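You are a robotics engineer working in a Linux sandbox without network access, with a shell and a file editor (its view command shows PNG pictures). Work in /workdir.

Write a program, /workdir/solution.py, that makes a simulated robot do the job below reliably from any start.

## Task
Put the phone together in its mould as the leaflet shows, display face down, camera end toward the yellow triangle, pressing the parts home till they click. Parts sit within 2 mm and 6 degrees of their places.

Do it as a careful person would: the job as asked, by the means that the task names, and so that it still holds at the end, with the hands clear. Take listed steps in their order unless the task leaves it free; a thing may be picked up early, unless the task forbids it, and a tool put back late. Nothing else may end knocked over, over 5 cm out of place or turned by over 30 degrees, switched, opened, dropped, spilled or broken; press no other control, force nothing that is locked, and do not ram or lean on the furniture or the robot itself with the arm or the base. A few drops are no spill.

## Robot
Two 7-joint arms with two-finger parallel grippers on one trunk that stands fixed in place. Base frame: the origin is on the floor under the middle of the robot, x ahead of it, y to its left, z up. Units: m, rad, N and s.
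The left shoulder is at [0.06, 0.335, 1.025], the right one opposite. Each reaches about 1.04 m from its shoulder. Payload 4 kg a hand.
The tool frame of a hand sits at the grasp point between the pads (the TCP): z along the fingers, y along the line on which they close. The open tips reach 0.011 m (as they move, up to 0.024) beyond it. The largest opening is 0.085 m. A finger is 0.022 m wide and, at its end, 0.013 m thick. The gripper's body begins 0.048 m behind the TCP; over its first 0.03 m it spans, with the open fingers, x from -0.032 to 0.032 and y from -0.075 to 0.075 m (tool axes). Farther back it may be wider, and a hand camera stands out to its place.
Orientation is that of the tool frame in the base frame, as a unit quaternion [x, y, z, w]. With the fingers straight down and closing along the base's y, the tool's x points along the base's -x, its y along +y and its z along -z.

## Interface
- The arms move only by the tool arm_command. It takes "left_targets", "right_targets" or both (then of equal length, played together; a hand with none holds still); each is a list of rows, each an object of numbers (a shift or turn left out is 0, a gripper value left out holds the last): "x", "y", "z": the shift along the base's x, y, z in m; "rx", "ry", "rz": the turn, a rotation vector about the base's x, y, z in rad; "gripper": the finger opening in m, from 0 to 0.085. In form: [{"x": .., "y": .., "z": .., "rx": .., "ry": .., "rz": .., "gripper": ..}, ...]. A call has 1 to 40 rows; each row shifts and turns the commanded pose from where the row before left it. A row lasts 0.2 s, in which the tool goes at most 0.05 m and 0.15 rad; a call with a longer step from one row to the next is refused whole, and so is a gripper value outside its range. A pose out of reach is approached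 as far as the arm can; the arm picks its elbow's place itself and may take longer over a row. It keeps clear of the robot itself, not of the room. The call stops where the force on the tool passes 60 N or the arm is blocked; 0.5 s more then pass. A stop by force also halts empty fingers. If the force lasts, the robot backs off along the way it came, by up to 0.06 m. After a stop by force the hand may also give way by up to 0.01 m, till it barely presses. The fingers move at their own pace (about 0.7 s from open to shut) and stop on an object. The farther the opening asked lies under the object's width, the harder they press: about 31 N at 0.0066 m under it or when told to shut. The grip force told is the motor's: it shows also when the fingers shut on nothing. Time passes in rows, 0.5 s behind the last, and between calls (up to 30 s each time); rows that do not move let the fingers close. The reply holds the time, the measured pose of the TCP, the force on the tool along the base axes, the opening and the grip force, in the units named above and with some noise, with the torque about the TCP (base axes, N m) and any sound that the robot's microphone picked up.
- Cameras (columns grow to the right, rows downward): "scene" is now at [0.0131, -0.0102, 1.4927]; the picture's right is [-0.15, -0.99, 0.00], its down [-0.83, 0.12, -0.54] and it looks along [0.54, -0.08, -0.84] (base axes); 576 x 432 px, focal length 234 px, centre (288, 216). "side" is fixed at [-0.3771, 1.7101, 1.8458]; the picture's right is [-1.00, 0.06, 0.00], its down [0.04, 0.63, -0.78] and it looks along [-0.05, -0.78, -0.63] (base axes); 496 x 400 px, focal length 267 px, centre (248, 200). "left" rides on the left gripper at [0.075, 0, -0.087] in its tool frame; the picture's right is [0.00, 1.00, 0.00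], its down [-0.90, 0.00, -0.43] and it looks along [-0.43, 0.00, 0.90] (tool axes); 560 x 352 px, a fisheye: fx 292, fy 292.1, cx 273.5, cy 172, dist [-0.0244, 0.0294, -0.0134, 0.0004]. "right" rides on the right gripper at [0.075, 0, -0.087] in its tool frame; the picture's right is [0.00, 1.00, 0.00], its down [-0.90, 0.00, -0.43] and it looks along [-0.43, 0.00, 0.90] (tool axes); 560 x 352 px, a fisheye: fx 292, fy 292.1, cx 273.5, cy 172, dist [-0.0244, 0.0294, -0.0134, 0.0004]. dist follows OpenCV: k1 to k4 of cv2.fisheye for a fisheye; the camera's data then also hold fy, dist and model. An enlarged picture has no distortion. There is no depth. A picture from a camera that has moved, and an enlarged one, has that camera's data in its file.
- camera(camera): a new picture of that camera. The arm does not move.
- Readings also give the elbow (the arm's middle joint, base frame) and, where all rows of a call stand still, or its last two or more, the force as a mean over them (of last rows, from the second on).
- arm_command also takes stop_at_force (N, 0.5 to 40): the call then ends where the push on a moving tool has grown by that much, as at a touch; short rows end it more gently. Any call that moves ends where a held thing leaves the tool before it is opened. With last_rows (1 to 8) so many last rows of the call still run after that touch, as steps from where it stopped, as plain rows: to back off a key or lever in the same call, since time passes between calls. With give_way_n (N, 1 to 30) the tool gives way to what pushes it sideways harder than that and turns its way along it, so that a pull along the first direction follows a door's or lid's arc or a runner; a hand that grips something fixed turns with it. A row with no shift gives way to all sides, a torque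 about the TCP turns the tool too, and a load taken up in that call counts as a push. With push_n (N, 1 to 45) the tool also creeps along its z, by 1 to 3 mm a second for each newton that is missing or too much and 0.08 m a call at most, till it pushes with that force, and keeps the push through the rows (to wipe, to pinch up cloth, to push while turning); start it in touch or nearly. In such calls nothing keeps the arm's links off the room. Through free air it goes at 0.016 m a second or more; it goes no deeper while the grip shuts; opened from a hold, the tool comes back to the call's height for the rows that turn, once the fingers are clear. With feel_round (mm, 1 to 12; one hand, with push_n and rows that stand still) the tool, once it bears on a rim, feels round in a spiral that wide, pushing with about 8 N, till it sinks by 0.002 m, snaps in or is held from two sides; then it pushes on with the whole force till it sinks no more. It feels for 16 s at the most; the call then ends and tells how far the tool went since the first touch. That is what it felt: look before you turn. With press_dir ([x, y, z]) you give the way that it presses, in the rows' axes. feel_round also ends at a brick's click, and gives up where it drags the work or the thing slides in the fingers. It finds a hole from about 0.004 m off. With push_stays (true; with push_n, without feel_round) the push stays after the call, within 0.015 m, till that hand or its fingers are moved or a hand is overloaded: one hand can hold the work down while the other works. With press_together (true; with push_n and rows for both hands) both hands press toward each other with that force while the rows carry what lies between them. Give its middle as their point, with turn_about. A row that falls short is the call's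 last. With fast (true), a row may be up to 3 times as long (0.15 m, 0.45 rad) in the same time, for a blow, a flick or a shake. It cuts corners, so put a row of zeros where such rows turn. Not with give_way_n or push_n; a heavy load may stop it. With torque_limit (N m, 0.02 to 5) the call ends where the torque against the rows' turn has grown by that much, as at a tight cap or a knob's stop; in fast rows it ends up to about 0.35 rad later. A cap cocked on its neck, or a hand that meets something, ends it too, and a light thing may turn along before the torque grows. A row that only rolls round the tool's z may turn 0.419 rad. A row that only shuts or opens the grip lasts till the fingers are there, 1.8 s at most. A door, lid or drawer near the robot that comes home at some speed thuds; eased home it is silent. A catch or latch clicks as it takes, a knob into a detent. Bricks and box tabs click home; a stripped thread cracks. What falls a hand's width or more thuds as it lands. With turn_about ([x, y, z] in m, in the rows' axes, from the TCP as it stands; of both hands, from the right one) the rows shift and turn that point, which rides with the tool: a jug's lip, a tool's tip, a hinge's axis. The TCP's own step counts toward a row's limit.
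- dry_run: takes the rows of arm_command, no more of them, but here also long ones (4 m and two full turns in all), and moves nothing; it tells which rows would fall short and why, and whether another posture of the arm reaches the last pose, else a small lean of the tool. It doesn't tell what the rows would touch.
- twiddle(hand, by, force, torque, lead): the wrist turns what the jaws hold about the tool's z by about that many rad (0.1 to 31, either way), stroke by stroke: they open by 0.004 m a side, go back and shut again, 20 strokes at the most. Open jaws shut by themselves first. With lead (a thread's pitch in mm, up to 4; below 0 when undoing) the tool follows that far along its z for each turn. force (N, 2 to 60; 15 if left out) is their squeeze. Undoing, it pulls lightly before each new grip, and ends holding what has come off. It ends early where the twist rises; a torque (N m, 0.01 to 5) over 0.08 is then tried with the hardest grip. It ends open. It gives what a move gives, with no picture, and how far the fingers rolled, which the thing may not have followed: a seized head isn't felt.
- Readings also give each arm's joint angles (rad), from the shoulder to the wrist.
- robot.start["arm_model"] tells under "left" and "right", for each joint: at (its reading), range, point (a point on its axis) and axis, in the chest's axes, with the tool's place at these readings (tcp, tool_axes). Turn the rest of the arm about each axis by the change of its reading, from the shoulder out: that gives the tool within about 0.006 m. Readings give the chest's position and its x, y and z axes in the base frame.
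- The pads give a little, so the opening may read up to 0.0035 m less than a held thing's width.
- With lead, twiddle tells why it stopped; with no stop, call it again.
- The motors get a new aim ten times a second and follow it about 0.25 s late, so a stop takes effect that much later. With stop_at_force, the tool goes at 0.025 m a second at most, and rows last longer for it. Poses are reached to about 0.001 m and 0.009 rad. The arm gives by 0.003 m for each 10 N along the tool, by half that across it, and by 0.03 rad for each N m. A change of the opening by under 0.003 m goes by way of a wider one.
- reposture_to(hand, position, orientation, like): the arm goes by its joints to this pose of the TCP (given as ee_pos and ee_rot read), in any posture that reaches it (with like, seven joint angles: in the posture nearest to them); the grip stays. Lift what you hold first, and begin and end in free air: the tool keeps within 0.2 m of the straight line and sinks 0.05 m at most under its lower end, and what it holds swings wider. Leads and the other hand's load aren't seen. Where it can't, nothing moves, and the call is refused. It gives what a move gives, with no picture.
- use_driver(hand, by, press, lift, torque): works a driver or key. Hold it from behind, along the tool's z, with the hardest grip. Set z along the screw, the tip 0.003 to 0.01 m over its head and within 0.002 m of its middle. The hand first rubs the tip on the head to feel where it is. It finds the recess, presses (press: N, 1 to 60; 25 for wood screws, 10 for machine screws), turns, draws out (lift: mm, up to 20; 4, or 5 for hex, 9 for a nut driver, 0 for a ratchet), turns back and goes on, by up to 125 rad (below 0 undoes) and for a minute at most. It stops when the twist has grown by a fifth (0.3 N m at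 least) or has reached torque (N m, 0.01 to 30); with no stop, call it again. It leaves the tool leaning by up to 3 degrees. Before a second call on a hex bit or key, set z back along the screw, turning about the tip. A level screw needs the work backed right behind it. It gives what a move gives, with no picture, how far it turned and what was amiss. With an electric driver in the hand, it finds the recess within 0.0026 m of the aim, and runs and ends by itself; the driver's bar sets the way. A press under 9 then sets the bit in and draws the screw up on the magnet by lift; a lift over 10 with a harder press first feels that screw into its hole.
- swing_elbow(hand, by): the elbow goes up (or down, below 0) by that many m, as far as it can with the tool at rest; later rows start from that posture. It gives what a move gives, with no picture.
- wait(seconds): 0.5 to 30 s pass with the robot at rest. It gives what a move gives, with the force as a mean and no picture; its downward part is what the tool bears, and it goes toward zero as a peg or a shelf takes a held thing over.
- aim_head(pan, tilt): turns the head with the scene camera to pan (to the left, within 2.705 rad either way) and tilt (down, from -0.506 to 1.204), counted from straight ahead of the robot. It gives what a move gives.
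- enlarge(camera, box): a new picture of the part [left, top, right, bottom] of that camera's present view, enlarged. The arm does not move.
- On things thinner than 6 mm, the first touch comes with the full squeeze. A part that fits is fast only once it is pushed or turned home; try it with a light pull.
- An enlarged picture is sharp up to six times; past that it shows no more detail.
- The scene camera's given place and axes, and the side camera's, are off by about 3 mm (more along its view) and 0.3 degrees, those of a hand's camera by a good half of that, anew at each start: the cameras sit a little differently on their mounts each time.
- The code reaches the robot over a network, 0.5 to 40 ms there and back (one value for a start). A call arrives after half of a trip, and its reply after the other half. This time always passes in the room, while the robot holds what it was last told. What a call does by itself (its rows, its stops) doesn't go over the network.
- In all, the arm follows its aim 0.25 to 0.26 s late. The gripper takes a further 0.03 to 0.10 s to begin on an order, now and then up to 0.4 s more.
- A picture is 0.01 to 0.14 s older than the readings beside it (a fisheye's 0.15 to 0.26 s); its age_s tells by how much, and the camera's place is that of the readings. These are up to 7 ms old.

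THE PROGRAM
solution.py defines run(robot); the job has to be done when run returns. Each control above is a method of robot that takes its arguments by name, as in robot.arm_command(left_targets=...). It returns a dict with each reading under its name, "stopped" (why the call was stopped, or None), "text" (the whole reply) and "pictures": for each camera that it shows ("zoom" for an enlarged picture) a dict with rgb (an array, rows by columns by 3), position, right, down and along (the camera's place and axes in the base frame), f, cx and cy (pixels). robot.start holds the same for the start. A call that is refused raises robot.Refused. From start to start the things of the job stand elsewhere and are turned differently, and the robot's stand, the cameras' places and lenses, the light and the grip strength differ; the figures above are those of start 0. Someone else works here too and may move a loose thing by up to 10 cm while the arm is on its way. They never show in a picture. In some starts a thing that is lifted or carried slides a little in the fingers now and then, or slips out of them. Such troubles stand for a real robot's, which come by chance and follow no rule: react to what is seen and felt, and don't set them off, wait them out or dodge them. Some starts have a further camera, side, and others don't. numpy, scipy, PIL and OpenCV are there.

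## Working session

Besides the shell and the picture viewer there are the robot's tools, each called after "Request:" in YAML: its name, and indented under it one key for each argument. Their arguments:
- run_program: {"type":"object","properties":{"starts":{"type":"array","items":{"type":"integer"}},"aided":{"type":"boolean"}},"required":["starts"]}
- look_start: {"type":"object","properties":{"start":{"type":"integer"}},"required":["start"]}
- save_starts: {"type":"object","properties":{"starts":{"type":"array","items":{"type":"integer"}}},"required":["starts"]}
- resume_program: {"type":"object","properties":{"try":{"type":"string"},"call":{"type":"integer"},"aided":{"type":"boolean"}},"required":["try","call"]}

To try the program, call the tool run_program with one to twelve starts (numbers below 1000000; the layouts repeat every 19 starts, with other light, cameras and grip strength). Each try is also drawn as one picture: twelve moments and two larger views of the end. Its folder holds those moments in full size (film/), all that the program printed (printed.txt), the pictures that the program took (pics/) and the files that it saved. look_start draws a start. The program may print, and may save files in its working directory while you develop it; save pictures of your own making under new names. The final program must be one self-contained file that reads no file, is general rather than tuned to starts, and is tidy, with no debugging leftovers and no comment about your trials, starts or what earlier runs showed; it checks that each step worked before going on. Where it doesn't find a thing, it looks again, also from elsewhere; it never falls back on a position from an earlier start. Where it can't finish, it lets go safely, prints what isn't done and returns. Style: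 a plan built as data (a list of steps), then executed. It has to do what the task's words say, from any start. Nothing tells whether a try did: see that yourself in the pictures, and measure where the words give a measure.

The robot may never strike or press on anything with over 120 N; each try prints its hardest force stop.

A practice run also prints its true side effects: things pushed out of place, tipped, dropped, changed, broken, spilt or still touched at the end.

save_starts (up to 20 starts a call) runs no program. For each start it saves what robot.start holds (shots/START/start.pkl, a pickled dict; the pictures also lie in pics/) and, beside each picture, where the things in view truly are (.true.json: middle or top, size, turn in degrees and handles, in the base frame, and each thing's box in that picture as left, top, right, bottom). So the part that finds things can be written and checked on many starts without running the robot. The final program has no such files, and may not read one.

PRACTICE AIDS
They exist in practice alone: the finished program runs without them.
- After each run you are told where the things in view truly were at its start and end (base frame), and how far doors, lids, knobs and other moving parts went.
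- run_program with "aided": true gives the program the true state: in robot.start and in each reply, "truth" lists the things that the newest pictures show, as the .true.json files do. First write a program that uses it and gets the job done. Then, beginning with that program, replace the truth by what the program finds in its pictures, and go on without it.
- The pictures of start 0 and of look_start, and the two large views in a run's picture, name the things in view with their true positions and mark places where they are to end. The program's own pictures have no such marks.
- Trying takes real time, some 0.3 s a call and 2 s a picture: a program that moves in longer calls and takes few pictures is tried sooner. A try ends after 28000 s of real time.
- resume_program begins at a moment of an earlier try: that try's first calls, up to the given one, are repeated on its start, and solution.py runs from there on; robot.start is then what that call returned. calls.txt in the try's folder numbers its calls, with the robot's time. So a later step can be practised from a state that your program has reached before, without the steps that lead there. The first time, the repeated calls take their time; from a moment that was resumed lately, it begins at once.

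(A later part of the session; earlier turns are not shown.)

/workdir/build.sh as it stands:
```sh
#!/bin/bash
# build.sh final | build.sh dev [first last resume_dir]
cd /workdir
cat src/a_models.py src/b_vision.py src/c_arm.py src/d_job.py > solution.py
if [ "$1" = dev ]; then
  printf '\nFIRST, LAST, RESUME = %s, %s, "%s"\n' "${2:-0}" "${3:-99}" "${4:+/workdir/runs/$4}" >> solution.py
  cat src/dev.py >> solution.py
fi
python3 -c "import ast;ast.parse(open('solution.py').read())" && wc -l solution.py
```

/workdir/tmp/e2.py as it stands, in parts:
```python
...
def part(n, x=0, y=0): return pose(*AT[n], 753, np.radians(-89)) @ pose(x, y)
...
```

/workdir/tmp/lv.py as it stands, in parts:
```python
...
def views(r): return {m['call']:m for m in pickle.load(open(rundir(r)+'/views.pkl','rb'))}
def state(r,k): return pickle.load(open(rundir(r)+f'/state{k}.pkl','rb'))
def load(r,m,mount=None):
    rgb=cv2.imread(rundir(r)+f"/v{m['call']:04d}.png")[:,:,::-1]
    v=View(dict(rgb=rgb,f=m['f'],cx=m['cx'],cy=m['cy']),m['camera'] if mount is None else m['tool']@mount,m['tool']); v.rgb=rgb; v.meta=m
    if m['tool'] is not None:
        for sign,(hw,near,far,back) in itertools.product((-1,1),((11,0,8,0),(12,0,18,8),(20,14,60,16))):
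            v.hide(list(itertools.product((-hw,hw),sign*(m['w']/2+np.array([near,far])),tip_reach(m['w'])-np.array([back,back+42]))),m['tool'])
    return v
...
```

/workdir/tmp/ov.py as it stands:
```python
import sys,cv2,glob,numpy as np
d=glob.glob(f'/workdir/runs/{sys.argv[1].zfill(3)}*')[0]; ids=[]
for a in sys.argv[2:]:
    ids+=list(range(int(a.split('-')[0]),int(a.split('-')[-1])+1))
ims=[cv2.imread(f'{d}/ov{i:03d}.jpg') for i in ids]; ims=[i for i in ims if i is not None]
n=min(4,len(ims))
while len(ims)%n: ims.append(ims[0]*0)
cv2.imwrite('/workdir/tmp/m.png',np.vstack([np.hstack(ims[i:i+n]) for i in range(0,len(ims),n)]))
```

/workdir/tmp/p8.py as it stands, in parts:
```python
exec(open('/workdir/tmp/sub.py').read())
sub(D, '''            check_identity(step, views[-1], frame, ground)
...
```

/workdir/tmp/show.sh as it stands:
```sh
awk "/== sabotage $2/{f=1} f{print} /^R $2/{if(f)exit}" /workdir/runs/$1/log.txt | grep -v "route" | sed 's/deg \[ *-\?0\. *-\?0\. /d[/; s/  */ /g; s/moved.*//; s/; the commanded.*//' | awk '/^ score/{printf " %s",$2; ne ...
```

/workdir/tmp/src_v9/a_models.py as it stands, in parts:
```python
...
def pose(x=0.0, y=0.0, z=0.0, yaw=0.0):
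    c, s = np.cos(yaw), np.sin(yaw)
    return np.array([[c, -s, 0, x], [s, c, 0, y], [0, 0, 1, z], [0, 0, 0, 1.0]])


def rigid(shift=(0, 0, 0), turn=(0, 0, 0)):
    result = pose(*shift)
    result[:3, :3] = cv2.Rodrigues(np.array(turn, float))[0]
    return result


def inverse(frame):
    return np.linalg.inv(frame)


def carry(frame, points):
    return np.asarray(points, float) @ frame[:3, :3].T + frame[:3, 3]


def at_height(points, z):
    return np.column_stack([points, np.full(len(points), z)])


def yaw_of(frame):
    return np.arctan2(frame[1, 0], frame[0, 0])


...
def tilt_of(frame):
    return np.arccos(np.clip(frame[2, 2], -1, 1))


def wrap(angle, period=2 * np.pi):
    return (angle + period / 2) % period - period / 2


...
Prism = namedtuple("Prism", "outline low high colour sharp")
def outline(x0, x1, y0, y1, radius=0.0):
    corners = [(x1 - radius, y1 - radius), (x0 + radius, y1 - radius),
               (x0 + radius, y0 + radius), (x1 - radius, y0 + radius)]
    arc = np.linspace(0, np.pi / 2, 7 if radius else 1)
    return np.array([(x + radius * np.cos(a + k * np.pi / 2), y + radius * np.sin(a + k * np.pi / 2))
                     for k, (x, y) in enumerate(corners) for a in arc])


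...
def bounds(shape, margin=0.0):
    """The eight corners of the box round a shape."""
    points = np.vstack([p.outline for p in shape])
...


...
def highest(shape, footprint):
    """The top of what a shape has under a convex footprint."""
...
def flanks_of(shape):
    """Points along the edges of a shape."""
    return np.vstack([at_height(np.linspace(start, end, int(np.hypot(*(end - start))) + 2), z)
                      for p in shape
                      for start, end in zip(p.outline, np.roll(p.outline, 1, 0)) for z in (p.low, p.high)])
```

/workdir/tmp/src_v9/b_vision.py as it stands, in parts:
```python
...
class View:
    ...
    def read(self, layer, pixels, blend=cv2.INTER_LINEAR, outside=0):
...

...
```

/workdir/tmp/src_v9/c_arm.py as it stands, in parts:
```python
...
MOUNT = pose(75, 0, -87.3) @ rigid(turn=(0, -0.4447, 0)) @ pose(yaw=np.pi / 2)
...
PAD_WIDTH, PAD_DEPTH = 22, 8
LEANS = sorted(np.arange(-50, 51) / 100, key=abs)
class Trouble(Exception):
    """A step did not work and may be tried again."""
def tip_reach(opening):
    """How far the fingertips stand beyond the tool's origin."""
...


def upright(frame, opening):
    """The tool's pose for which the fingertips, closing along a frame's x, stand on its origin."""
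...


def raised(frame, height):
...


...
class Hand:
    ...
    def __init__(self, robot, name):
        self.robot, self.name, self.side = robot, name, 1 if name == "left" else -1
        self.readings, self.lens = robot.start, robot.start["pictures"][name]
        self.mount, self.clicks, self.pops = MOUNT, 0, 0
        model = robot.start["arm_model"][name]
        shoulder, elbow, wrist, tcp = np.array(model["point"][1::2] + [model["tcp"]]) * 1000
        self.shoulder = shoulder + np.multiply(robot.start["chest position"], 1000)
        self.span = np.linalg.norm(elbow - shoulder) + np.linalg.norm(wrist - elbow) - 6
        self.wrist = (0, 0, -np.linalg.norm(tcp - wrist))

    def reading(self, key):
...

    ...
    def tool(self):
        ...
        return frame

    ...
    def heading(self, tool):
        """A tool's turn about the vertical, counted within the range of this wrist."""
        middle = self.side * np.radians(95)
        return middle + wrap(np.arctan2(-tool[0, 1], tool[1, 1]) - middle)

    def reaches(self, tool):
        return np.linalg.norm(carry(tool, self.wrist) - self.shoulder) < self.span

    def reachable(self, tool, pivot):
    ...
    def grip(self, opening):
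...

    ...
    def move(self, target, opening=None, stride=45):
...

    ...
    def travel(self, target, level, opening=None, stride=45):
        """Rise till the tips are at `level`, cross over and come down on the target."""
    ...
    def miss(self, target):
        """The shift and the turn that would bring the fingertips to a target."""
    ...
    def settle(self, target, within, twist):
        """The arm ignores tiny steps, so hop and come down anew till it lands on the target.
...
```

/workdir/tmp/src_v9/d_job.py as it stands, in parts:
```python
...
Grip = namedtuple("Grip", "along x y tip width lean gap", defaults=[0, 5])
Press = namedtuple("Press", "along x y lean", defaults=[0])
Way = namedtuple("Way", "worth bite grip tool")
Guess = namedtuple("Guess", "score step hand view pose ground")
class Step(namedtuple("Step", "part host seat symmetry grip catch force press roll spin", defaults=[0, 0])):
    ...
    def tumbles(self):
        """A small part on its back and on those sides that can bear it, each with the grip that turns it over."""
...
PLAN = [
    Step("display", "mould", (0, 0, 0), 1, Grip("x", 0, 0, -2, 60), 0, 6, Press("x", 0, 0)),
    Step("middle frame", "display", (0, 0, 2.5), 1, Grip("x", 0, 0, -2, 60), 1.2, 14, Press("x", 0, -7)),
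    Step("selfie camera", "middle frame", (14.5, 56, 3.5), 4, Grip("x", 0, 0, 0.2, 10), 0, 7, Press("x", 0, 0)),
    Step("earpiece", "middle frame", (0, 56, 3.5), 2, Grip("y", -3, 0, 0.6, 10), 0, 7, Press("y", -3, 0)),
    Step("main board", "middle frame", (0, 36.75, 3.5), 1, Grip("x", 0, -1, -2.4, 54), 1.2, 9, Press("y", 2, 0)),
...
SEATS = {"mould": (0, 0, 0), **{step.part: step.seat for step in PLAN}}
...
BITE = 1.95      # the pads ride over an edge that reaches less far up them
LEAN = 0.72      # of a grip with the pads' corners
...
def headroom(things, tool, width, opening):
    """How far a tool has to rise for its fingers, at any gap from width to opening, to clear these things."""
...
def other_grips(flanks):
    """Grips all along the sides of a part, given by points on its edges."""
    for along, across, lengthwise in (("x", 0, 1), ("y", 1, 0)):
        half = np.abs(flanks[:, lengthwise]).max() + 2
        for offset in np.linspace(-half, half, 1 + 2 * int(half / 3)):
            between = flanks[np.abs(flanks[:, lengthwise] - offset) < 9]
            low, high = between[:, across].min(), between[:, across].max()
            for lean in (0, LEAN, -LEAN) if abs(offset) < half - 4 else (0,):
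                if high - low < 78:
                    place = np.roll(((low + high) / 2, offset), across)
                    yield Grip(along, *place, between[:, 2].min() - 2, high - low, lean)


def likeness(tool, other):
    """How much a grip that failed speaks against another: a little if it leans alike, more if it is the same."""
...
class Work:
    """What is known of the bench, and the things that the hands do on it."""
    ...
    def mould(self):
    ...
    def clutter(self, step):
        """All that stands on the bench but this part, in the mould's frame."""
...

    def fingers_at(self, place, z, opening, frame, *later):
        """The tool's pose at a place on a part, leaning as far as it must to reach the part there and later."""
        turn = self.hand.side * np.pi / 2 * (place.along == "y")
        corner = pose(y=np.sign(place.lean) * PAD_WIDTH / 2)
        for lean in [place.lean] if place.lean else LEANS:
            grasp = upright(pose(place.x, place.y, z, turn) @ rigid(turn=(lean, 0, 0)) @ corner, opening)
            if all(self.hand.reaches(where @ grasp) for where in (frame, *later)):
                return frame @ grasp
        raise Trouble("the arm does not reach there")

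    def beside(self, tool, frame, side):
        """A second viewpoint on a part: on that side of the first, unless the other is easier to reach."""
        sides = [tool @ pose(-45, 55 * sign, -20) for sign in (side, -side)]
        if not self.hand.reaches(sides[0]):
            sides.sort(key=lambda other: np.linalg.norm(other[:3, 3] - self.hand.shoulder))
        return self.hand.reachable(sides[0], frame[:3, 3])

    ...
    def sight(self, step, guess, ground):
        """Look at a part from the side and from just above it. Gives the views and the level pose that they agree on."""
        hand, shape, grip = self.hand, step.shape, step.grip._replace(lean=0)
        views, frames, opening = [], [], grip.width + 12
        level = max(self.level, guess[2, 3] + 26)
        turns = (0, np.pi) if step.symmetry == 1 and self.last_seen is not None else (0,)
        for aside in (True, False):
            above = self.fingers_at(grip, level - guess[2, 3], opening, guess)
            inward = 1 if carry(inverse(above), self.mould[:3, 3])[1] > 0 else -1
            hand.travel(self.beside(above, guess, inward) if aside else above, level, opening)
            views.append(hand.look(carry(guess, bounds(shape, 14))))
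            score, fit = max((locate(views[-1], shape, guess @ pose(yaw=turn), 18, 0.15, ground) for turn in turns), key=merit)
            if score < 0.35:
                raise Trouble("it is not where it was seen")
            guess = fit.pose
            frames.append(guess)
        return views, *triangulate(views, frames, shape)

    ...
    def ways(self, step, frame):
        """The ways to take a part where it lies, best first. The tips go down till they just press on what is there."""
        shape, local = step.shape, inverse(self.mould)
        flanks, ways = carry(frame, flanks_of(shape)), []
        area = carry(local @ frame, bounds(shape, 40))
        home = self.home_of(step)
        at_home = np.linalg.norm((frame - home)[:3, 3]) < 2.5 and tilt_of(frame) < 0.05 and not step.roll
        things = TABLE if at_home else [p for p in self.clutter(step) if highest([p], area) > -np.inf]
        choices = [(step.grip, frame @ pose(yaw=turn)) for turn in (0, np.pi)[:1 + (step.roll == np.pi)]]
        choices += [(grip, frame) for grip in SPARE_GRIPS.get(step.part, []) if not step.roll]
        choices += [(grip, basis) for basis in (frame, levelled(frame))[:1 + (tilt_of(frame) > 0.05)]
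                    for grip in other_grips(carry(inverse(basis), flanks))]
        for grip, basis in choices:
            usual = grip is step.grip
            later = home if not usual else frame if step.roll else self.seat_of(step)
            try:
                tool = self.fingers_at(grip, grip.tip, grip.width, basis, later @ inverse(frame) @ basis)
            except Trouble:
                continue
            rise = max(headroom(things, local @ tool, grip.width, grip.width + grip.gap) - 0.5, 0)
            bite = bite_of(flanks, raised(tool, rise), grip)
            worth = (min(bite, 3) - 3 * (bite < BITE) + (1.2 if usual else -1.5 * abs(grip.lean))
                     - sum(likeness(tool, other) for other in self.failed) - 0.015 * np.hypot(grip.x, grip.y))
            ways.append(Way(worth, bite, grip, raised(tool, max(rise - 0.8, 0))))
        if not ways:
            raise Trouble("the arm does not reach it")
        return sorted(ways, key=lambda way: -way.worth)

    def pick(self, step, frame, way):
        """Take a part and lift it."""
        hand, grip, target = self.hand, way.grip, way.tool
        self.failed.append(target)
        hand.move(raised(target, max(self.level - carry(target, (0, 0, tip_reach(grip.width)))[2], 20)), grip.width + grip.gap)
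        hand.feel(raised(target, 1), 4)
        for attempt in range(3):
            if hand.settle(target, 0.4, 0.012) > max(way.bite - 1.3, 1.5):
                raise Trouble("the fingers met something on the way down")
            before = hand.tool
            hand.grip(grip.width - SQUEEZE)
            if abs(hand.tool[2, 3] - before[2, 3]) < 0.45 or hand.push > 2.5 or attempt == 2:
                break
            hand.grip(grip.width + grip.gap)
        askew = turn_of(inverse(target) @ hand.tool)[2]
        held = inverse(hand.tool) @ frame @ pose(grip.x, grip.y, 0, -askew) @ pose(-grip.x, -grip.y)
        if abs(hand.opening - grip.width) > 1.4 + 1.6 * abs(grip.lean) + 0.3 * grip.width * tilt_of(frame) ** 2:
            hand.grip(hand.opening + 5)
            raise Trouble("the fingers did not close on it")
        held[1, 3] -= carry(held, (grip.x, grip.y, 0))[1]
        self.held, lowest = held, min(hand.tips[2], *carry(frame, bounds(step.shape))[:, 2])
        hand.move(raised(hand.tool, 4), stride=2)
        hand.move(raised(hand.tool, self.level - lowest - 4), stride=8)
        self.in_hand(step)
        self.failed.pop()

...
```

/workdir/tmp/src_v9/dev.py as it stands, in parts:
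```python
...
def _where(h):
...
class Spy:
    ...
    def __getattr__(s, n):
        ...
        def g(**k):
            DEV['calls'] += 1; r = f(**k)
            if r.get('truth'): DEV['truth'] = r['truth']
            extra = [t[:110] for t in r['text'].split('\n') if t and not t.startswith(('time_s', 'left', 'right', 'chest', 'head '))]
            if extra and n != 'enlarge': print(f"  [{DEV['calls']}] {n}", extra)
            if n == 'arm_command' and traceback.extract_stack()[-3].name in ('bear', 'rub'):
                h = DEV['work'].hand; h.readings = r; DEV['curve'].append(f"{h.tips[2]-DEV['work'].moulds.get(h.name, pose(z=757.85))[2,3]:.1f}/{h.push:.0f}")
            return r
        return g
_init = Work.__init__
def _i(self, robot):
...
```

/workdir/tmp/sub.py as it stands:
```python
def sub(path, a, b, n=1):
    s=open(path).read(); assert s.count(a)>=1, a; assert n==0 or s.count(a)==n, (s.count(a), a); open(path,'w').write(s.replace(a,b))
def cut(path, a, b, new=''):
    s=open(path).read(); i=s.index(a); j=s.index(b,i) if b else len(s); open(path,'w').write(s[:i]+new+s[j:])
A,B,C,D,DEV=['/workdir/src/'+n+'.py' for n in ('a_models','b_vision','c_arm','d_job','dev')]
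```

View /workdir/runs/049_start28/film.png

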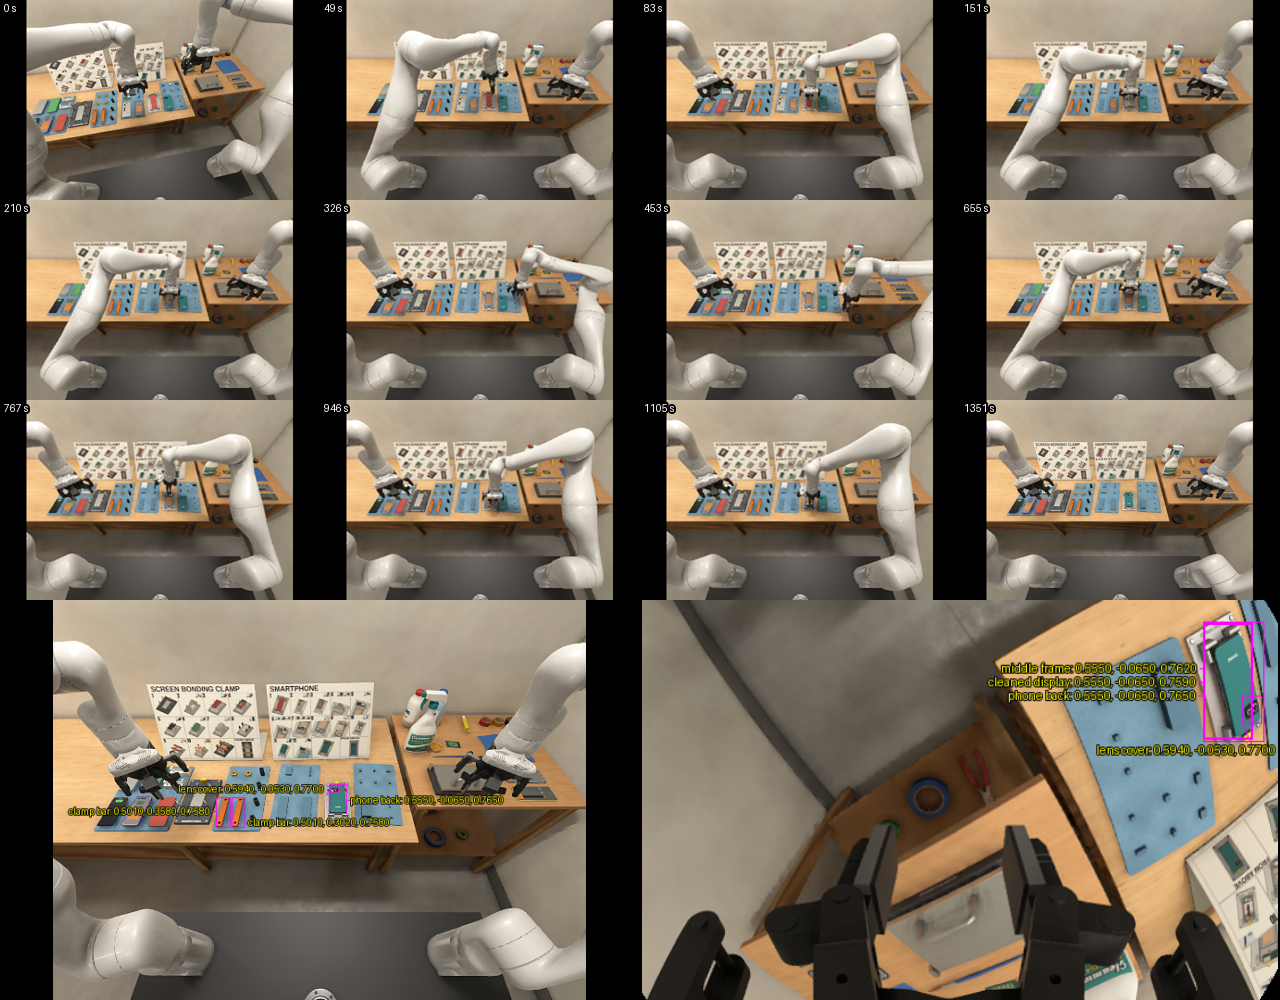

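```bash
cd /workdir; rm -f tmp/m.png; python3 tmp/ov.py 049_start28 76 82 97 101 126 130 145 151; awk '/^== 2 selfie/{f=1} f{print} /^== done selfie/{if(f)exit}' runs/049_start28/log.txt | grep -v "route\| locate \| score" | sed 's/deg \[ *-\?0\. *-\?0\. /d[/; s/  */ /g; s/moved.*//; s/; the commanded.*//' | cut -c1-200 | tail -n +58 | head -80; sed -n 200,217p runs/049_start28/calls.txt | cut -c1-330
```

```text
 tri z -13.0 gap 0.8
 ov195 inspect tumbled s=0.81 at [205.22 -25.74 -12.39] d[ 87.91] 
 ov196 inspect tumbled s=0.82 at [205.19 -25.81 -12.39] deg [-0.19 0.45 88.05] 
 ov197 inspect tumbled s=0.89 at [204.86 -26.61 -13. ] d[ 87.64] 
 [365] find(147): FOUND roll 1.6 spin 0.0 [204.86 -26.61 -13. ] [ 0. 0. 87.64]
 [365] ways(0): WAYS 4.2 b8.2 x [ 0. 0. 0. 10. 0.72 5. ] tilt 0.72 | 2.7 b10.0 x [ 0. 0. -2. 10. 0. 5.] tilt 0.00 | 2.6 b10.0 x [ 0. -4.25 -2. 10. 0. 5. ] tilt 0.00
 [368] settle(1): 0.0 miss [ 0.29 0.27 -0.03] [-0. 1. -4.] tips [196.87 -26.56 -5.72] w=14.2 gf=0.2 F=[ 0.4 0.1 -0.2]
 [369] grip(1): tips [196.87 -26.46 -5.72] w=10.2 gf=14.0 F=[-0.2 0. 0. ]
 ov198 in_hand tumbled s=0.51 at [202.96 -26.75 25.12] deg [ 0.09 -0.24 87.86] 
 ov199 in_hand tumbled s=0.61 at [202.22 -26.67 25.1 ] deg [ 0.72 -0.68 87.86] 
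 [378] grip(1): tips [186.41 65.32 -2.93] w=16.5 gf=0.0 F=[-0.4 0.2 0.2]
 [383] turn_over(10): TURNED OVER
 likeliest [(0.8, (186, 63)), (0.79, (186, 63)), (0.75, (186, 63)), (0.69, (186, 63)), (0.44, (186, 63))] 0s
 tri z -11.7 gap 0.0
 tri z -12.7 gap 0.2
 ov207 inspect selfie camera s=0.95 at [186.28 67.56 -12.73] d[ -1.35] 
 ov208 inspect selfie camera s=0.94 at [186.38 67.6 -12.74] deg [ 0.49 -1.49 -1.42] 
 ov209 inspect selfie camera s=0.97 at [186.21 67.63 -13. ] d[ -1.43] 
 [398] find(15): FOUND roll 0.0 spin 0.0 [186.21 67.63 -13. ] [ 0. -0. -1.43]
 [398] ways(0): WAYS 3.9 b4.2 x [ 0. 0. 0.2 10. 0. 5. ] tilt 0.00 | 2.7 b4.4 x [ 0. 0. -2. 10. 0. 5.] tilt 0.00 | 2.7 b4.4 y [ 0. 0. -2. 10. 0. 5.] tilt 0.00
 [407] settle(7): 0.0 miss [-0.17 0.2 0.17] [ 4. -0. -0.] tips [186.42 67.8 -12.95] w=15.4 gf=0.2 F=[-0.2 0. 0.1]
 [408] grip(1): tips [186.52 67.6 -13.17] w=10.1 gf=15.7 F=[ 0. 0.4 -0.5]
 ov210 in_hand selfie camera s=0.69 at [185.95 67.46 23.6 ] deg [-0.04 -0.88 -1.41] 
 ov211 in_hand selfie camera s=0.71 at [185.9 67.44 23.6 ] deg [-0.04 -0.3 -1.41] 
 ov212 in_hand selfie camera s=0.65 at [14.02 56.45 13. ] deg [-0.07 -0.19 -0.04] 
 ov213 register middle frame s=0.86 at [-0.42 0.65 2.5 ] d[ -0.05] 
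 [416] drop_of(0): 2.68
 [420] settle(3): 0.0 miss [-0.22 -0.11 0.09] [-4. -1. 2.] tips [14.34 57.08 5.93] w=10.1 gf=15.5 F=[ 0. -0.6 -0.5]
 ov214 in_hand selfie camera s=0.73 at [13.83 57.05 6.4 ] deg [-0.09 -0.19 -0.16] 
 ov215 register middle frame s=0.85 at [-0.44 0.81 2.5 ] d[ -0.08] 
 [422] drop_of(0): 2.68
 [423] settle(1): 0.0 miss [-0.17 0.13 -0.21] [ 6. -2. -1.] tips [14.58 57.18 6.23] w=10.1 gf=15.6 F=[-0.2 0.6 0.4]
 ov216 in_hand selfie camera s=0.71 at [14.28 56.95 6.39] deg [-0.12 -0.94 -0.04] 
 ov217 register middle frame s=0.83 at [-0.38 0.78 2.5 ] d[ -0.09] 
 [426] grip(1): tips [14.58 56.97 6.12] w=11.7 gf=0.0 F=[-0.3 0. 0.2]
 [430] grip(1): tips [14.04 57.28 20.84] w=0.0 gf=25.8 F=[0. 0. 0.]
 [432] settle(1): 0.0 miss [ 0.28 0.53 -0.34] [ 0. -0. -1.] tips [14.73 56.48 11.34] w=0.0 gf=25.8 F=[ 0.6 0.2 -0.6]
 [438] bear(6): clicks 0 10.1/-0 9.3/-0 8.1/2 8.0/4 7.9/5 7.8/7 tips [14.23 56.48 7.84] w=0.0 gf=22.0 F=[-0.9 -1.2 7.1]
 [439] press(12): PROUD -0.02
 ov218 register middle frame s=0.81 at [-0.41 0.67 2.5 ] d[ -0.04] 
 ov219 examine selfie camera s=0.95 at [14.39 56.76 3.5 ] deg [ 0.31 -0. 0.71] 
 [442] examine(3): LIES [0.26 0.1 0. ] deg [ 0.31 -0. 0.75]
 TRUTH []
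== done selfie camera calls 250 real 501s
200 247.4 s enlarge
201 249.2 s arm_command
202 251.3 s arm_command
203 252.4 s arm_command
204 253.5 s arm_command
205 254.8 s arm_command
206 255.9 s arm_command
207 257.1 s arm_command
208 258.0 s arm_command
209 259.0 s arm_command
210 260.1 s arm_command
211 261.3 s arm_command
212 262.4 s arm_command
213 263.5 s arm_command
214 264.6 s arm_command
215 265.5 s arm_command
216 266.6 s arm_command
217 267.6 s wait
```

View /workdir/tmp/m.png

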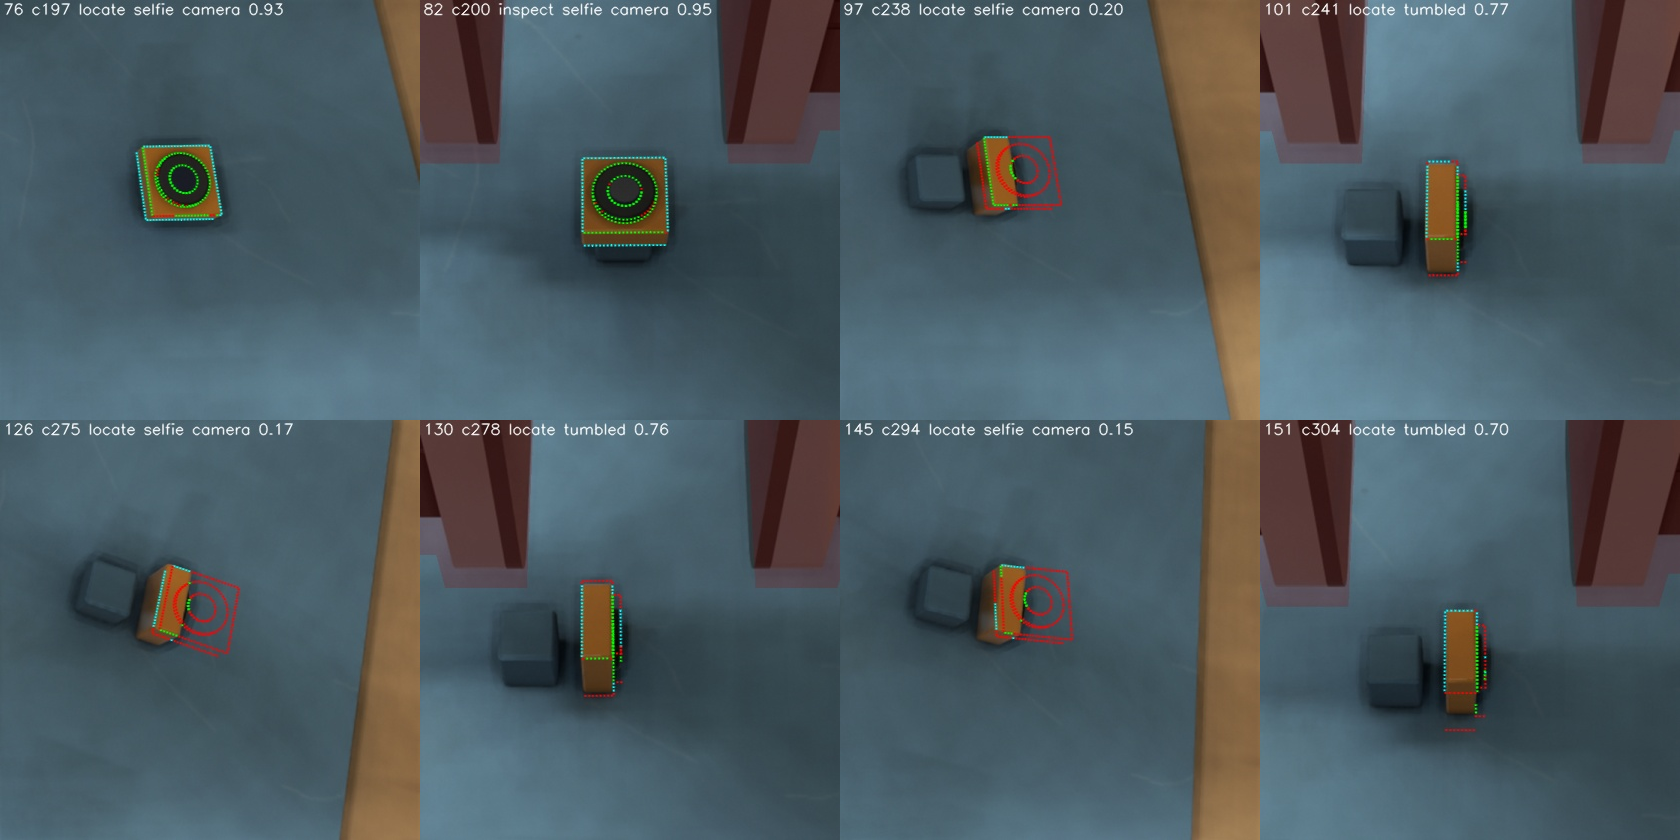

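```bash
cd /workdir; grep -n -B8 -A2 "does not reach" runs/049_start28/log.txt | cut -c1-220 | grep -v " locate \| score"; sed -n 249,262p runs/049_start28/calls.txt; grep -n -B12 "FOUND roll 1.6" runs/049_start28/log.txt | cut -c1-150 | head -5; python3 - <<'E'
exec(open('/workdir/tmp/lv.py').read())
V=views('049_start28')
for c,m in V.items():
    if 240<c<370 and m['tool'] is not None:
        t=m['tool']; print(c,m['hand'],t[:3,3].round(), round(np.degrees(np.arctan2(-t[0,1],t[1,1]))), round(np.degrees(np.pi-tilt_of(t))), [f[1] for f in m['fits']][:1])
E
```

```text
276-selfie camera: what was seen is the vibration motor
279-selfie camera: it is not where it was seen
280-    likeliest [(0.85, (205, -29)), (0.81, (205, -29)), (0.81, (205, -29)), (0.81, (205, -29)), (0.74, (198, 20))] 3s
281:selfie camera: the arm does not reach there
--
370-selfie camera: what was seen is the selfie camera fallen over
373-selfie camera: it is not where it was seen
374-    likeliest [(0.88, (201, -27)), (0.84, (201, -27)), (0.83, (201, -27)), (0.81, (201, -27)), (0.78, (201, -27))] 3s
375:selfie camera: the arm does not reach there
249 302.6 s wait
250 302.6 s enlarge
251 309.8 s arm_command
252 311.7 s arm_command
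253 314.5 s arm_command
254 317.8 s reposture_to
255 321.3 s arm_command
256 322.0 s arm_command
257 324.3 s arm_command
258 325.3 s wait
259 325.3 s enlarge
260 326.4 s arm_command
261 327.4 s wait
262 327.4 s enlarge
462-      score 0.52
463-    ov191 locate earpiece s=0.37 at [201.71 -26.52 -12.96] deg [ -0.    0.  -91.8] moved [-0.06 -0.02 -0.  ]
464-      score 0.59
465-    ov192 locate wide camera s=0.23 at [205.96 -26.74 -12.96] deg [ 0.  -0.  80.5] moved [ 0.18 -0.02  0.  ]
466-      score 0.33
241 right [ 530. -273.  805.] -2 0 ['selfie camera']
244 right [ 621. -212.  828.] 0 0 ['selfie camera']
247 right [ 578. -262.  806.] 8 0 ['selfie camera']
250 right [ 703. -260.  826.] -34 0 ['selfie camera']
259 right [ 621. -208.  825.] 0 0 ['tumbled']
262 right [ 577. -264.  805.] 6 0 ['tumbled']
265 right [ 616. -206.  828.] 6 0 ['tumbled']
268 right [ 577. -265.  806.] 20 0 ['tumbled']
272 right [ 519. -224.  908.] -74 0 []
275 right [ 556. -206.  825.] 16 0 ['selfie camera']
278 right [ 529. -274.  806.] -3 0 ['selfie camera']
281 right [ 532. -206.  827.] -3 0 ['selfie camera']
284 right [ 480. -260.  806.] 0 0 ['selfie camera']
288 right [ 527. -206.  831.] -3 0 ['selfie camera']
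291 right [ 480. -256.  810.] -3 0 ['selfie camera']
294 right [ 561. -208.  827.] 11 0 ['selfie camera']
297 right [ 529. -273.  804.] 6 0 ['selfie camera']
301 right [ 570. -215.  835.] -1 0 ['selfie camera']
304 right [ 528. -269.  812.] -3 0 ['selfie camera']
307 right [ 565. -258.  826.] 34 0 ['selfie camera']
316 right [ 608. -201.  827.] 11 0 ['tumbled']
319 right [ 578. -266.  807.] 24 0 ['tumbled']
323 right [ 467. -208.  908.] 0 0 []
326 right [ 598. -209.  911.] 0 0 []
329 right [514. -65. 906.] 0 0 []
332 right [ 662. -129.  910.] 0 0 []
335 right [ 394. -125.  910.] 0 0 []
338 right [ 534. -336.  910.] 0 0 []
341 right [ 624. -208.  825.] 0 0 ['selfie camera']
344 right [ 578. -264.  805.] 7 0 ['selfie camera']
347 right [ 692. -166.  827.] 0 0 ['selfie camera']
350 right [ 649. -222.  806.] -3 0 ['selfie camera']
353 right [ 693. -239.  825.] -11 0 ['selfie camera']
356 right [ 456. -294.  827.] -108 0 ['tumbled']
359 right [ 527. -267.  806.] 87 0 ['tumbled']
362 right [ 583. -318.  827.] -92 0 ['tumbled']
365 right [ 530. -269.  806.] 87 0 ['tumbled']
```

```bash
cd /workdir; cat > tmp/p9.py <<'E'
exec(open('/workdir/tmp/sub.py').read())
sub(C, '''        self.mount, self.clicks, self.pops = MOUNT, 0, 0
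''', '''        self.mount, self.clicks, self.pops = MOUNT, 0, 0
        self.mid_heading = self.side * np.radians(95)
''')
sub(C, '''        middle = self.side * np.radians(95)
        return middle + wrap(np.arctan2(-tool[0, 1], tool[1, 1]) - middle)
''', '''        return self.mid_heading + wrap(np.arctan2(-tool[0, 1], tool[1, 1]) - self.mid_heading)
''')
sub(C, '''        return np.linalg.norm(carry(tool, self.wrist) - self.shoulder) < self.span
''', '''        return (np.linalg.norm(carry(tool, self.wrist) - self.shoulder) < self.span
                and abs(self.heading(tool) - self.mid_heading) < np.radians(158))
''')
sub(D, '''            above = self.fingers_at(grip, level - guess[2, 3], opening, guess)
''', '''            away = yaw_of(guess) - yaw_of(self.mould) - 0.9 * hand.side
            above = self.fingers_at(grip, level - guess[2, 3], opening, guess @ pose(yaw=wrap(away, np.pi) - away))
''')
sub(D, 'Way = namedtuple("Way", "worth bite grip tool")', 'Way = namedtuple("Way", "worth bite grip tool opening")')
sub(D, '''            rise = max(headroom(things, local @ tool, grip.width, grip.width + grip.gap) - 0.5, 0)
''', '''            opening = grip.width + grip.gap + 3 * (at_home and usual)
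            rise = max(headroom(things, local @ tool, grip.width, opening) - 0.5, 0)
''')
sub(D, "raised(tool, max(rise - 0.8, 0))))", "raised(tool, max(rise - 0.8, 0)), opening))")
sub(D, '''        hand.move(raised(target, max(self.level - carry(target, (0, 0, tip_reach(grip.width)))[2], 20)), grip.width + grip.gap)
''', '''        over = raised(target, way.bite + 2.5)
        hand.travel(over, max(self.level, frame[2, 3] + 20), way.opening)
        if np.abs(hand.miss(over)[0][:2]).max() > 0.9:
            hand.settle(over, 0.7, 0.03)
''')
sub(D, "            hand.grip(grip.width + grip.gap)", "            hand.grip(way.opening)")
sub(DEV, '''            if r.get('truth'): DEV['truth'] = r['truth']
''', '''            if r.get('truth'): DEV['truth'] = r['truth']
            if n != 'enlarge' and DEV['work'] and hasattr(DEV['work'], 'moulds'):
                h = DEV['work'].hand; old = h.readings; h.readings = r
                try: open('trace.txt', 'a').write(f"{DEV['calls']} {traceback.extract_stack()[-3].name} {h.name[0]} {_where(h)} hd {np.degrees(h.heading(h.tool)):.1f} q {h.reading('joint angles')}\\n")
                except KeyError: pass
                h.readings = old
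''')
E
python3 tmp/p9.py; ./build.sh dev; python3 - <<'E'
import pickle
s=pickle.load(open('/workdir/shots/0/start.pkl','rb')); print([k for k in s if 'left' in k]); print(s['arm_model']['left']['range'])
E
```

```text
1608 solution.py
['left_ee_pos', 'left_ee_rot', 'left_ft_force', 'left_torque', 'left_grip_width', 'left_finger_force', 'left_joint angles', 'left_elbow']
[[-3.05433, 3.05433], [-2.19911, 2.19911], [-3.05433, 3.05433], [0.03491, 2.53073], [-3.05433, 3.05433], [-2.04204, 2.04204], [-3.05433, 3.05433]]
```

```bash
cd /workdir; cat > tmp/p10.py <<'E'
exec(open('/workdir/tmp/sub.py').read())
cut(D, "    def fingers_at(", "    def beside(", '''    def fingers_at(self, place, z, opening, *frames, flips=(0, np.pi)):
        """The tool's pose at a place on a part. It leans or turns round as it must to reach the part at all frames."""
        turn = self.hand.side * np.pi / 2 * (place.along == "y")
        corner = pose(y=np.sign(place.lean) * PAD_WIDTH / 2)
        for flip, lean in itertools.product(flips, [place.lean] if place.lean else LEANS):
            leaning = pose(place.x, place.y, z, turn) @ rigid(turn=(lean, 0, 0)) @ corner
            grasp = upright(leaning @ pose(yaw=flip), opening)
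            if all(self.hand.reaches(frame @ grasp) for frame in frames):
                return frames[0] @ grasp
        raise Trouble("the arm does not reach there")

''')
sub(D, '''                tool = self.fingers_at(grip, grip.tip, grip.width, basis, later @ inverse(frame) @ basis)
''', '''                tool = self.fingers_at(grip, grip.tip, grip.width, basis, later @ inverse(frame) @ basis,
                                       flips=(0,) if usual and step.roll else (0, np.pi))
''')
E
python3 tmp/p10.py; ./build.sh dev; cat > tmp/t23.py <<'E'
exec(open('/workdir/tmp/lv.py').read())
class R: pass
r=R(); r.start=pickle.load(open('/workdir/shots/0/start.pkl','rb'))
w=Work(r); s=state('049_start28',2); w.moulds,w.homes,w.mats,w.play=s['moulds'],s['homes'],[Prism(*p) for p in s['mats']],s['play']
w.play.update({n:np.eye(4) for n in SEATS}); S={p.part:p for p in PLAN}
def show(name,k,T,hand=1):
    w.hand=w.hands[hand]; st=([S[name]]+list(S[name].tumbles()))[k]; t=time.time(); W=w.ways(st,w.mould@T)
    print(name,k,T[:3,3],f'{time.time()-t:.1f}s')
    for x in W[:3]: print('    ',f'{x.worth:.1f} b{x.bite:.1f}',x.grip.along,np.array(x.grip[1:]),f'hd {np.degrees(w.hand.heading(x.tool)):.0f} tilt {np.pi-tilt_of(x.tool):.2f}', x.grip is st.grip)
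w.built=['mould','display','middle frame']
show('selfie camera',2,pose(204.9,-26.6,-13,np.radians(87.6)))
show('charging board',0,pose(41,14,-10.8,np.radians(8)))
show('charging board',0,pose(41,14,-10.8,np.radians(80)))
show('charging board',0,pose(150,-8,-13,0))
show('lens cover',1,pose(179,41,-13,np.radians(-152)))
show('lens cover',1,pose(179,41,-13,np.radians(80)))
show('main board',0,pose(-150,45,-13,0),0)
show('main board',0,pose(-62,0,-18,np.radians(-85)),0)
show('main board',0,pose(-150,45,-13,np.radians(30)),0)
show('display',0,pose(-300,0,-18,0.1),0)
for n in S: 
    h=int(w.homes[n][0,3]>0); show(n,0,w.homes[n],h) if n in('display','link cable','charging board','lens cover') else 0
E
python3 tmp/t23.py
```

```text
1610 solution.py
selfie camera 2 [204.9 -26.6 -13. ] 0.3s
     3.0 b10.0 x [-0.  0. -2. 10.  0.  5.] hd -92 tilt 0.00 False
     2.9 b10.0 x [-0.   -4.25 -2.   10.    0.    5.  ] hd -92 tilt 0.00 False
     2.9 b10.0 x [-0.    4.25 -2.   10.    0.    5.  ] hd -92 tilt 0.00 False
charging board 0 [ 41.   14.  -10.8] 0.2s
     2.9 b3.0 y [ 4.   -7.35  0.6   7.1   0.    2.  ] hd -82 tilt 0.00 False
     2.8 b3.0 y [ 8.   -7.35  0.6   7.1   0.    2.  ] hd -82 tilt 0.00 False
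     -1.3 b1.8 y [ 6.93 -0.08 -2.   21.65  0.    5.  ] hd -82 tilt 0.00 False
charging board 0 [ 41.   14.  -10.8] 0.2s
     4.0 b3.0 x [  0.  -10.5   0.6   8.8   0.    5. ] hd -100 tilt 0.00 True
     -2.3 b0.8 x [ 0.   -6.45 -2.   16.8   0.    5.  ] hd -100 tilt 0.00 False
     -2.3 b0.8 x [ 0.   -9.68 -2.   16.8   0.    5.  ] hd -100 tilt 0.00 False
charging board 0 [150.  -8. -13.] 0.1s
     2.9 b3.0 y [ 4.   -7.35  0.6   7.1   0.    2.  ] hd -90 tilt 0.00 False
     2.8 b3.0 y [ 8.   -7.35  0.6   7.1   0.    2.  ] hd -90 tilt 0.00 False
     -1.3 b1.8 y [ 3.47 -0.07 -2.   21.65  0.    5.  ] hd -90 tilt 0.00 False
lens cover 1 [179.  41. -13.] 0.3s
     4.2 b3.1 x [ 0.    0.    0.   31.    0.72  5.  ] hd 28 tilt 0.72 True
     2.8 b2.8 x [ 0.  0. -2. 31.  0.  5.] hd -152 tilt 0.00 False
     2.7 b2.8 y [ 3.5  0.  -2.  18.   0.   5. ] hd -242 tilt 0.00 False
lens cover 1 [179.  41. -13.] 0.3s
     4.2 b3.1 x [ 0.    0.    0.   31.    0.72  5.  ] hd -100 tilt 0.72 True
     2.8 b2.8 x [ 0.  0. -2. 31.  0.  5.] hd -100 tilt 0.00 False
     2.7 b2.8 y [ 3.5 -0.  -2.  18.   0.   5. ] hd -10 tilt 0.00 False
main board 0 [-150.   45.  -13.] 0.2s
     1.0 b2.1 x [ 0.   -3.58 -2.   54.    0.72  5.  ] hd 0 tilt 0.72 False
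     0.9 b2.1 x [ 0.    7.15 -2.   54.    0.72  5.  ] hd 0 tilt 0.72 False
     0.1 b1.9 x [ 0.  -1.  -2.4 54.   0.   5. ] hd 0 tilt 0.00 True
main board 0 [-62.   0. -18.] 0.4s
     -1.8 b0.0 x [ 0.  -1.  -2.4 54.   0.   5. ] hd 95 tilt 0.00 True
     -3.0 b0.0 x [ 0.  0. -2. 54.  0.  5.] hd 95 tilt 0.00 False
     -3.0 b0.0 y [ 0.   0.  -2.  24.6  0.   5. ] hd 5 tilt 0.00 False
main board 0 [-150.   45.  -13.] 0.2s
     -1.3 b1.9 x [  0.   -10.73  -2.    54.     0.     5.  ] hd 30 tilt 0.00 False
     -1.3 b1.7 y [ 0.   0.  -2.  24.6  0.   5. ] hd 120 tilt 0.00 False
     -1.3 b1.7 y [ 3.22  0.   -2.   24.6   0.    5.  ] hd 120 tilt 0.00 False
display 0 [-300.    0.  -18.] 0.2s
     3.2 b2.0 x [ 0  0 -2 60  0  5] hd 6 tilt 0.00 True
     2.0 b2.0 x [-0.  0. -2. 60.  0.  5.] hd 6 tilt 0.00 False
     2.0 b2.0 x [-0. -3. -2. 60.  0.  5.] hd 6 tilt 0.00 False
display 0 [-206.37  -28.4    -5.  ] 0.1s
     4.2 b4.0 x [ 0  0 -2 60  0  5] hd -3 tilt 0.00 True
     3.0 b4.0 x [ 0.  0. -2. 60.  0.  5.] hd -3 tilt 0.00 False
     3.0 b4.0 x [ 0. -3. -2. 60.  0.  5.] hd -3 tilt 0.00 False
charging board 0 [102.67  94.98  -5.  ] 0.0s
     4.0 b3.0 x [  0.  -10.5   0.6   8.8   0.    5. ] hd -3 tilt 0.00 True
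     3.0 b3.8 y [ 0.   -0.08 -2.   21.65  0.    5.  ] hd -93 tilt 0.00 False
     2.9 b3.8 y [-3.47 -0.08 -2.   21.65  0.    5.  ] hd -93 tilt 0.00 False
link cable 0 [-107.03  149.7    -5.  ] 0.1s
     4.2 b4.2 x [ 0.   0.  -0.8 11.   0.   5. ] hd -3 tilt 0.00 True
     3.0 b5.4 y [ 0.    0.05 -2.   75.1   0.    5.  ] hd 87 tilt 0.00 False
     2.9 b5.4 y [-3.75  0.05 -2.   75.1   0.    5.  ] hd 87 tilt 0.00 False
lens cover 0 [222.26 154.34  -5.  ] 0.0s
     4.2 b3.6 y [ 0.   0.  -1.2 18.   0.   5. ] hd -93 tilt 0.00 True
     3.0 b4.4 x [ 0.  0. -2. 31.  0.  5.] hd -3 tilt 0.00 False
     3.0 b4.4 y [ 0.  0. -2. 18.  0.  5.] hd -93 tilt 0.00 False
```

```bash
cd /workdir; cat > tmp/t24.py <<'E'
exec(open('/workdir/tmp/lv.py').read())
class R: pass
r=R(); r.start=pickle.load(open('/workdir/shots/0/start.pkl','rb'))
rng=np.random.default_rng(0)
names=sys.argv[1:] or [p.part for p in PLAN]
for k,st in enumerate(PLAN):
  if st.part not in names: continue
  res=[]
  for run in ('049_start28','049_start27','049_start29'):
    w=Work(r); s=state(run,2); w.moulds,w.homes,w.mats,w.play=s['moulds'],s['homes'],[Prism(*p) for p in s['mats']],s['play']
    w.play.update({n:np.eye(4) for n in SEATS}); w.built=['mould']+[p.part for p in PLAN[:k]]
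    home=w.homes[st.part]; w.hand=w.hands[int(home[0,3]>0)]; things=w.clutter(st); n=0
    for _ in range(400):
        u=rng.random(); p=home[:2,3]*(1-u)+np.array(st.seat[:2])*u+rng.normal(0,14,2); T=pose(*p,0,rng.normal(0,0.3))
        c=carry(T,bounds(st.shape)); z=highest(things,c); zs=[highest(things,carry(T,at_height(outline(-1,1,-1,1)+q[:2]*0.6,0))) for q in bounds(st.shape)[::2]]
        if z-min(zs)>1.6: continue
        T=raised(T,z)
        try: W=w.ways(st,w.mould@T); ok=max(x.bite for x in W[:4])>=BITE
        except Trouble: ok=False
        res.append((ok,*p.round(),round(z),round(np.degrees(yaw_of(T))))); n+=1
        if n>=12: break
  print(st.part,sum(x[0] for x in res),'/',len(res),[tuple(int(v) for v in x[1:]) for x in res if not x[0]][:8],flush=True)
E
python3 tmp/t24.py
```

```text
display 0 / 0 []
middle frame 0 / 0 []
selfie camera 32 / 36 [(58, 45, -18, -19), (39, 33, -11, 3), (143, -37, -13, 28), (57, 48, -18, 11)]
earpiece 36 / 36 []
main board 22 / 36 [(-151, 109, -13, 46), (-130, 42, -13, 32), (-143, 108, -13, 8), (-155, 24, -13, 11), (-147, 25, -13, -27), (-139, 61, -13, 2), (-152, 34, -13, 14), (-152, 49, -13, 32)]
wide camera 33 / 36 [(61, 60, -18, -14), (41, 39, -11, -28), (189, 61, -13, -5)]
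main camera 36 / 36 []
board cover 34 / 36 [(-12, 18, 5, -12), (-14, 20, 5, -1)]
vibration motor 35 / 36 [(141, -36, -13, 27)]
charging board 31 / 36 [(102, 57, -13, 4), (64, 11, -13, 15), (14, -25, 5, 33), (63, 43, -13, -10), (91, 39, -13, -7)]
loudspeaker 36 / 36 []
port cover 34 / 36 [(58, 5, -18, 7), (40, -3, -11, -30)]
battery 36 / 36 []
link cable 36 / 36 []
back 3 / 3 []
lens cover 36 / 36 []
```

```bash
cd /workdir; cat > tmp/p11.py <<'E'
exec(open('/workdir/tmp/sub.py').read())
sub(A, "np.linspace(start, end, int(np.hypot(*(end - start))) + 2)", "np.linspace(start, end, int(4 * np.hypot(*(end - start))) + 2)")
sub(D, '''            for lean in (0, LEAN, -LEAN) if abs(offset) < half - 4 else (0,):
                if high - low < 78:
                    place = np.roll(((low + high) / 2, offset), across)
                    yield Grip(along, *place, between[:, 2].min() - 2, high - low, lean)
''', '''            place = np.roll(((low + high) / 2, offset), across)
            for lean, gap in itertools.product((0, LEAN, -LEAN) if abs(offset) < half - 2 else (0,), (5, 2.5)):
                if high - low < 78:
                    yield Grip(along, *place, between[:, 2].min() - 2, high - low, lean, gap)
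''')
sub(D, "+ (1.2 if usual else -1.5 * abs(grip.lean))", "+ (1.2 if usual else -1.5 * abs(grip.lean)) + 0.1 * grip.gap")
E
python3 tmp/p11.py; time python3 tmp/t24.py "main board" "charging board" "selfie camera" "wide camera" "port cover" "board cover"; python3 tmp/t23.py | sed -n 25,36p
```

```text
selfie camera 33 / 36 [(38, 27, -11, -13), (39, 42, -11, 24), (57, 17, -18, 12)]
main board 23 / 36 [(-151, 72, -13, 8), (-151, 64, -13, 2), (-150, 60, -13, 9), (-159, 30, -13, 19), (-151, 17, -13, 21), (-155, 61, -13, -31), (-151, 27, -13, 4), (-161, 58, -13, -22)]
wide camera 34 / 36 [(101, 45, -13, -33), (56, 72, -18, 7)]
board cover 35 / 36 [(-20, 56, 6, 3)]
charging board 27 / 36 [(62, 52, -18, -7), (42, 31, -11, -23), (119, 62, -13, 5), (94, 60, -13, 4), (62, 64, -18, 7), (99, 22, -13, -14), (63, 43, -13, -17), (17, -26, 5, -3)]
port cover 36 / 36 []
main board 0 [-150.   45.  -13.] 0.4s
     1.5 b2.1 x [ 0.   -3.58 -2.   54.    0.72  5.  ] hd 0 tilt 0.72 False
     1.5 b2.2 x [ 0.    7.15 -2.   54.    0.72  5.  ] hd 0 tilt 0.72 False
     1.5 b2.1 x [ 0.    3.58 -2.   54.    0.72  5.  ] hd 0 tilt 0.72 False
main board 0 [-62.   0. -18.] 0.9s
     -1.3 b0.0 x [ 0.  -1.  -2.4 54.   0.   5. ] hd 95 tilt 0.00 True
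     -2.5 b0.0 x [ 0.  0. -2. 54.  0.  5.] hd 95 tilt 0.00 False
     -2.5 b0.0 y [ 0.   0.  -2.  24.6  0.   5. ] hd 5 tilt 0.00 False
main board 0 [-150.   45.  -13.] 0.3s
     -0.8 b1.9 x [  0.   -10.73  -2.    54.     0.     5.  ] hd 30 tilt 0.00 False
     -0.8 b1.7 y [ 0.   0.  -2.  24.6  0.   5. ] hd 120 tilt 0.00 False
     -0.8 b1.7 y [-3.22  0.   -2.   24.6   0.    5.  ] hd 120 tilt 0.00 False
real	1m14.050s
user	1m14.116s
sys	0m0.045s
```

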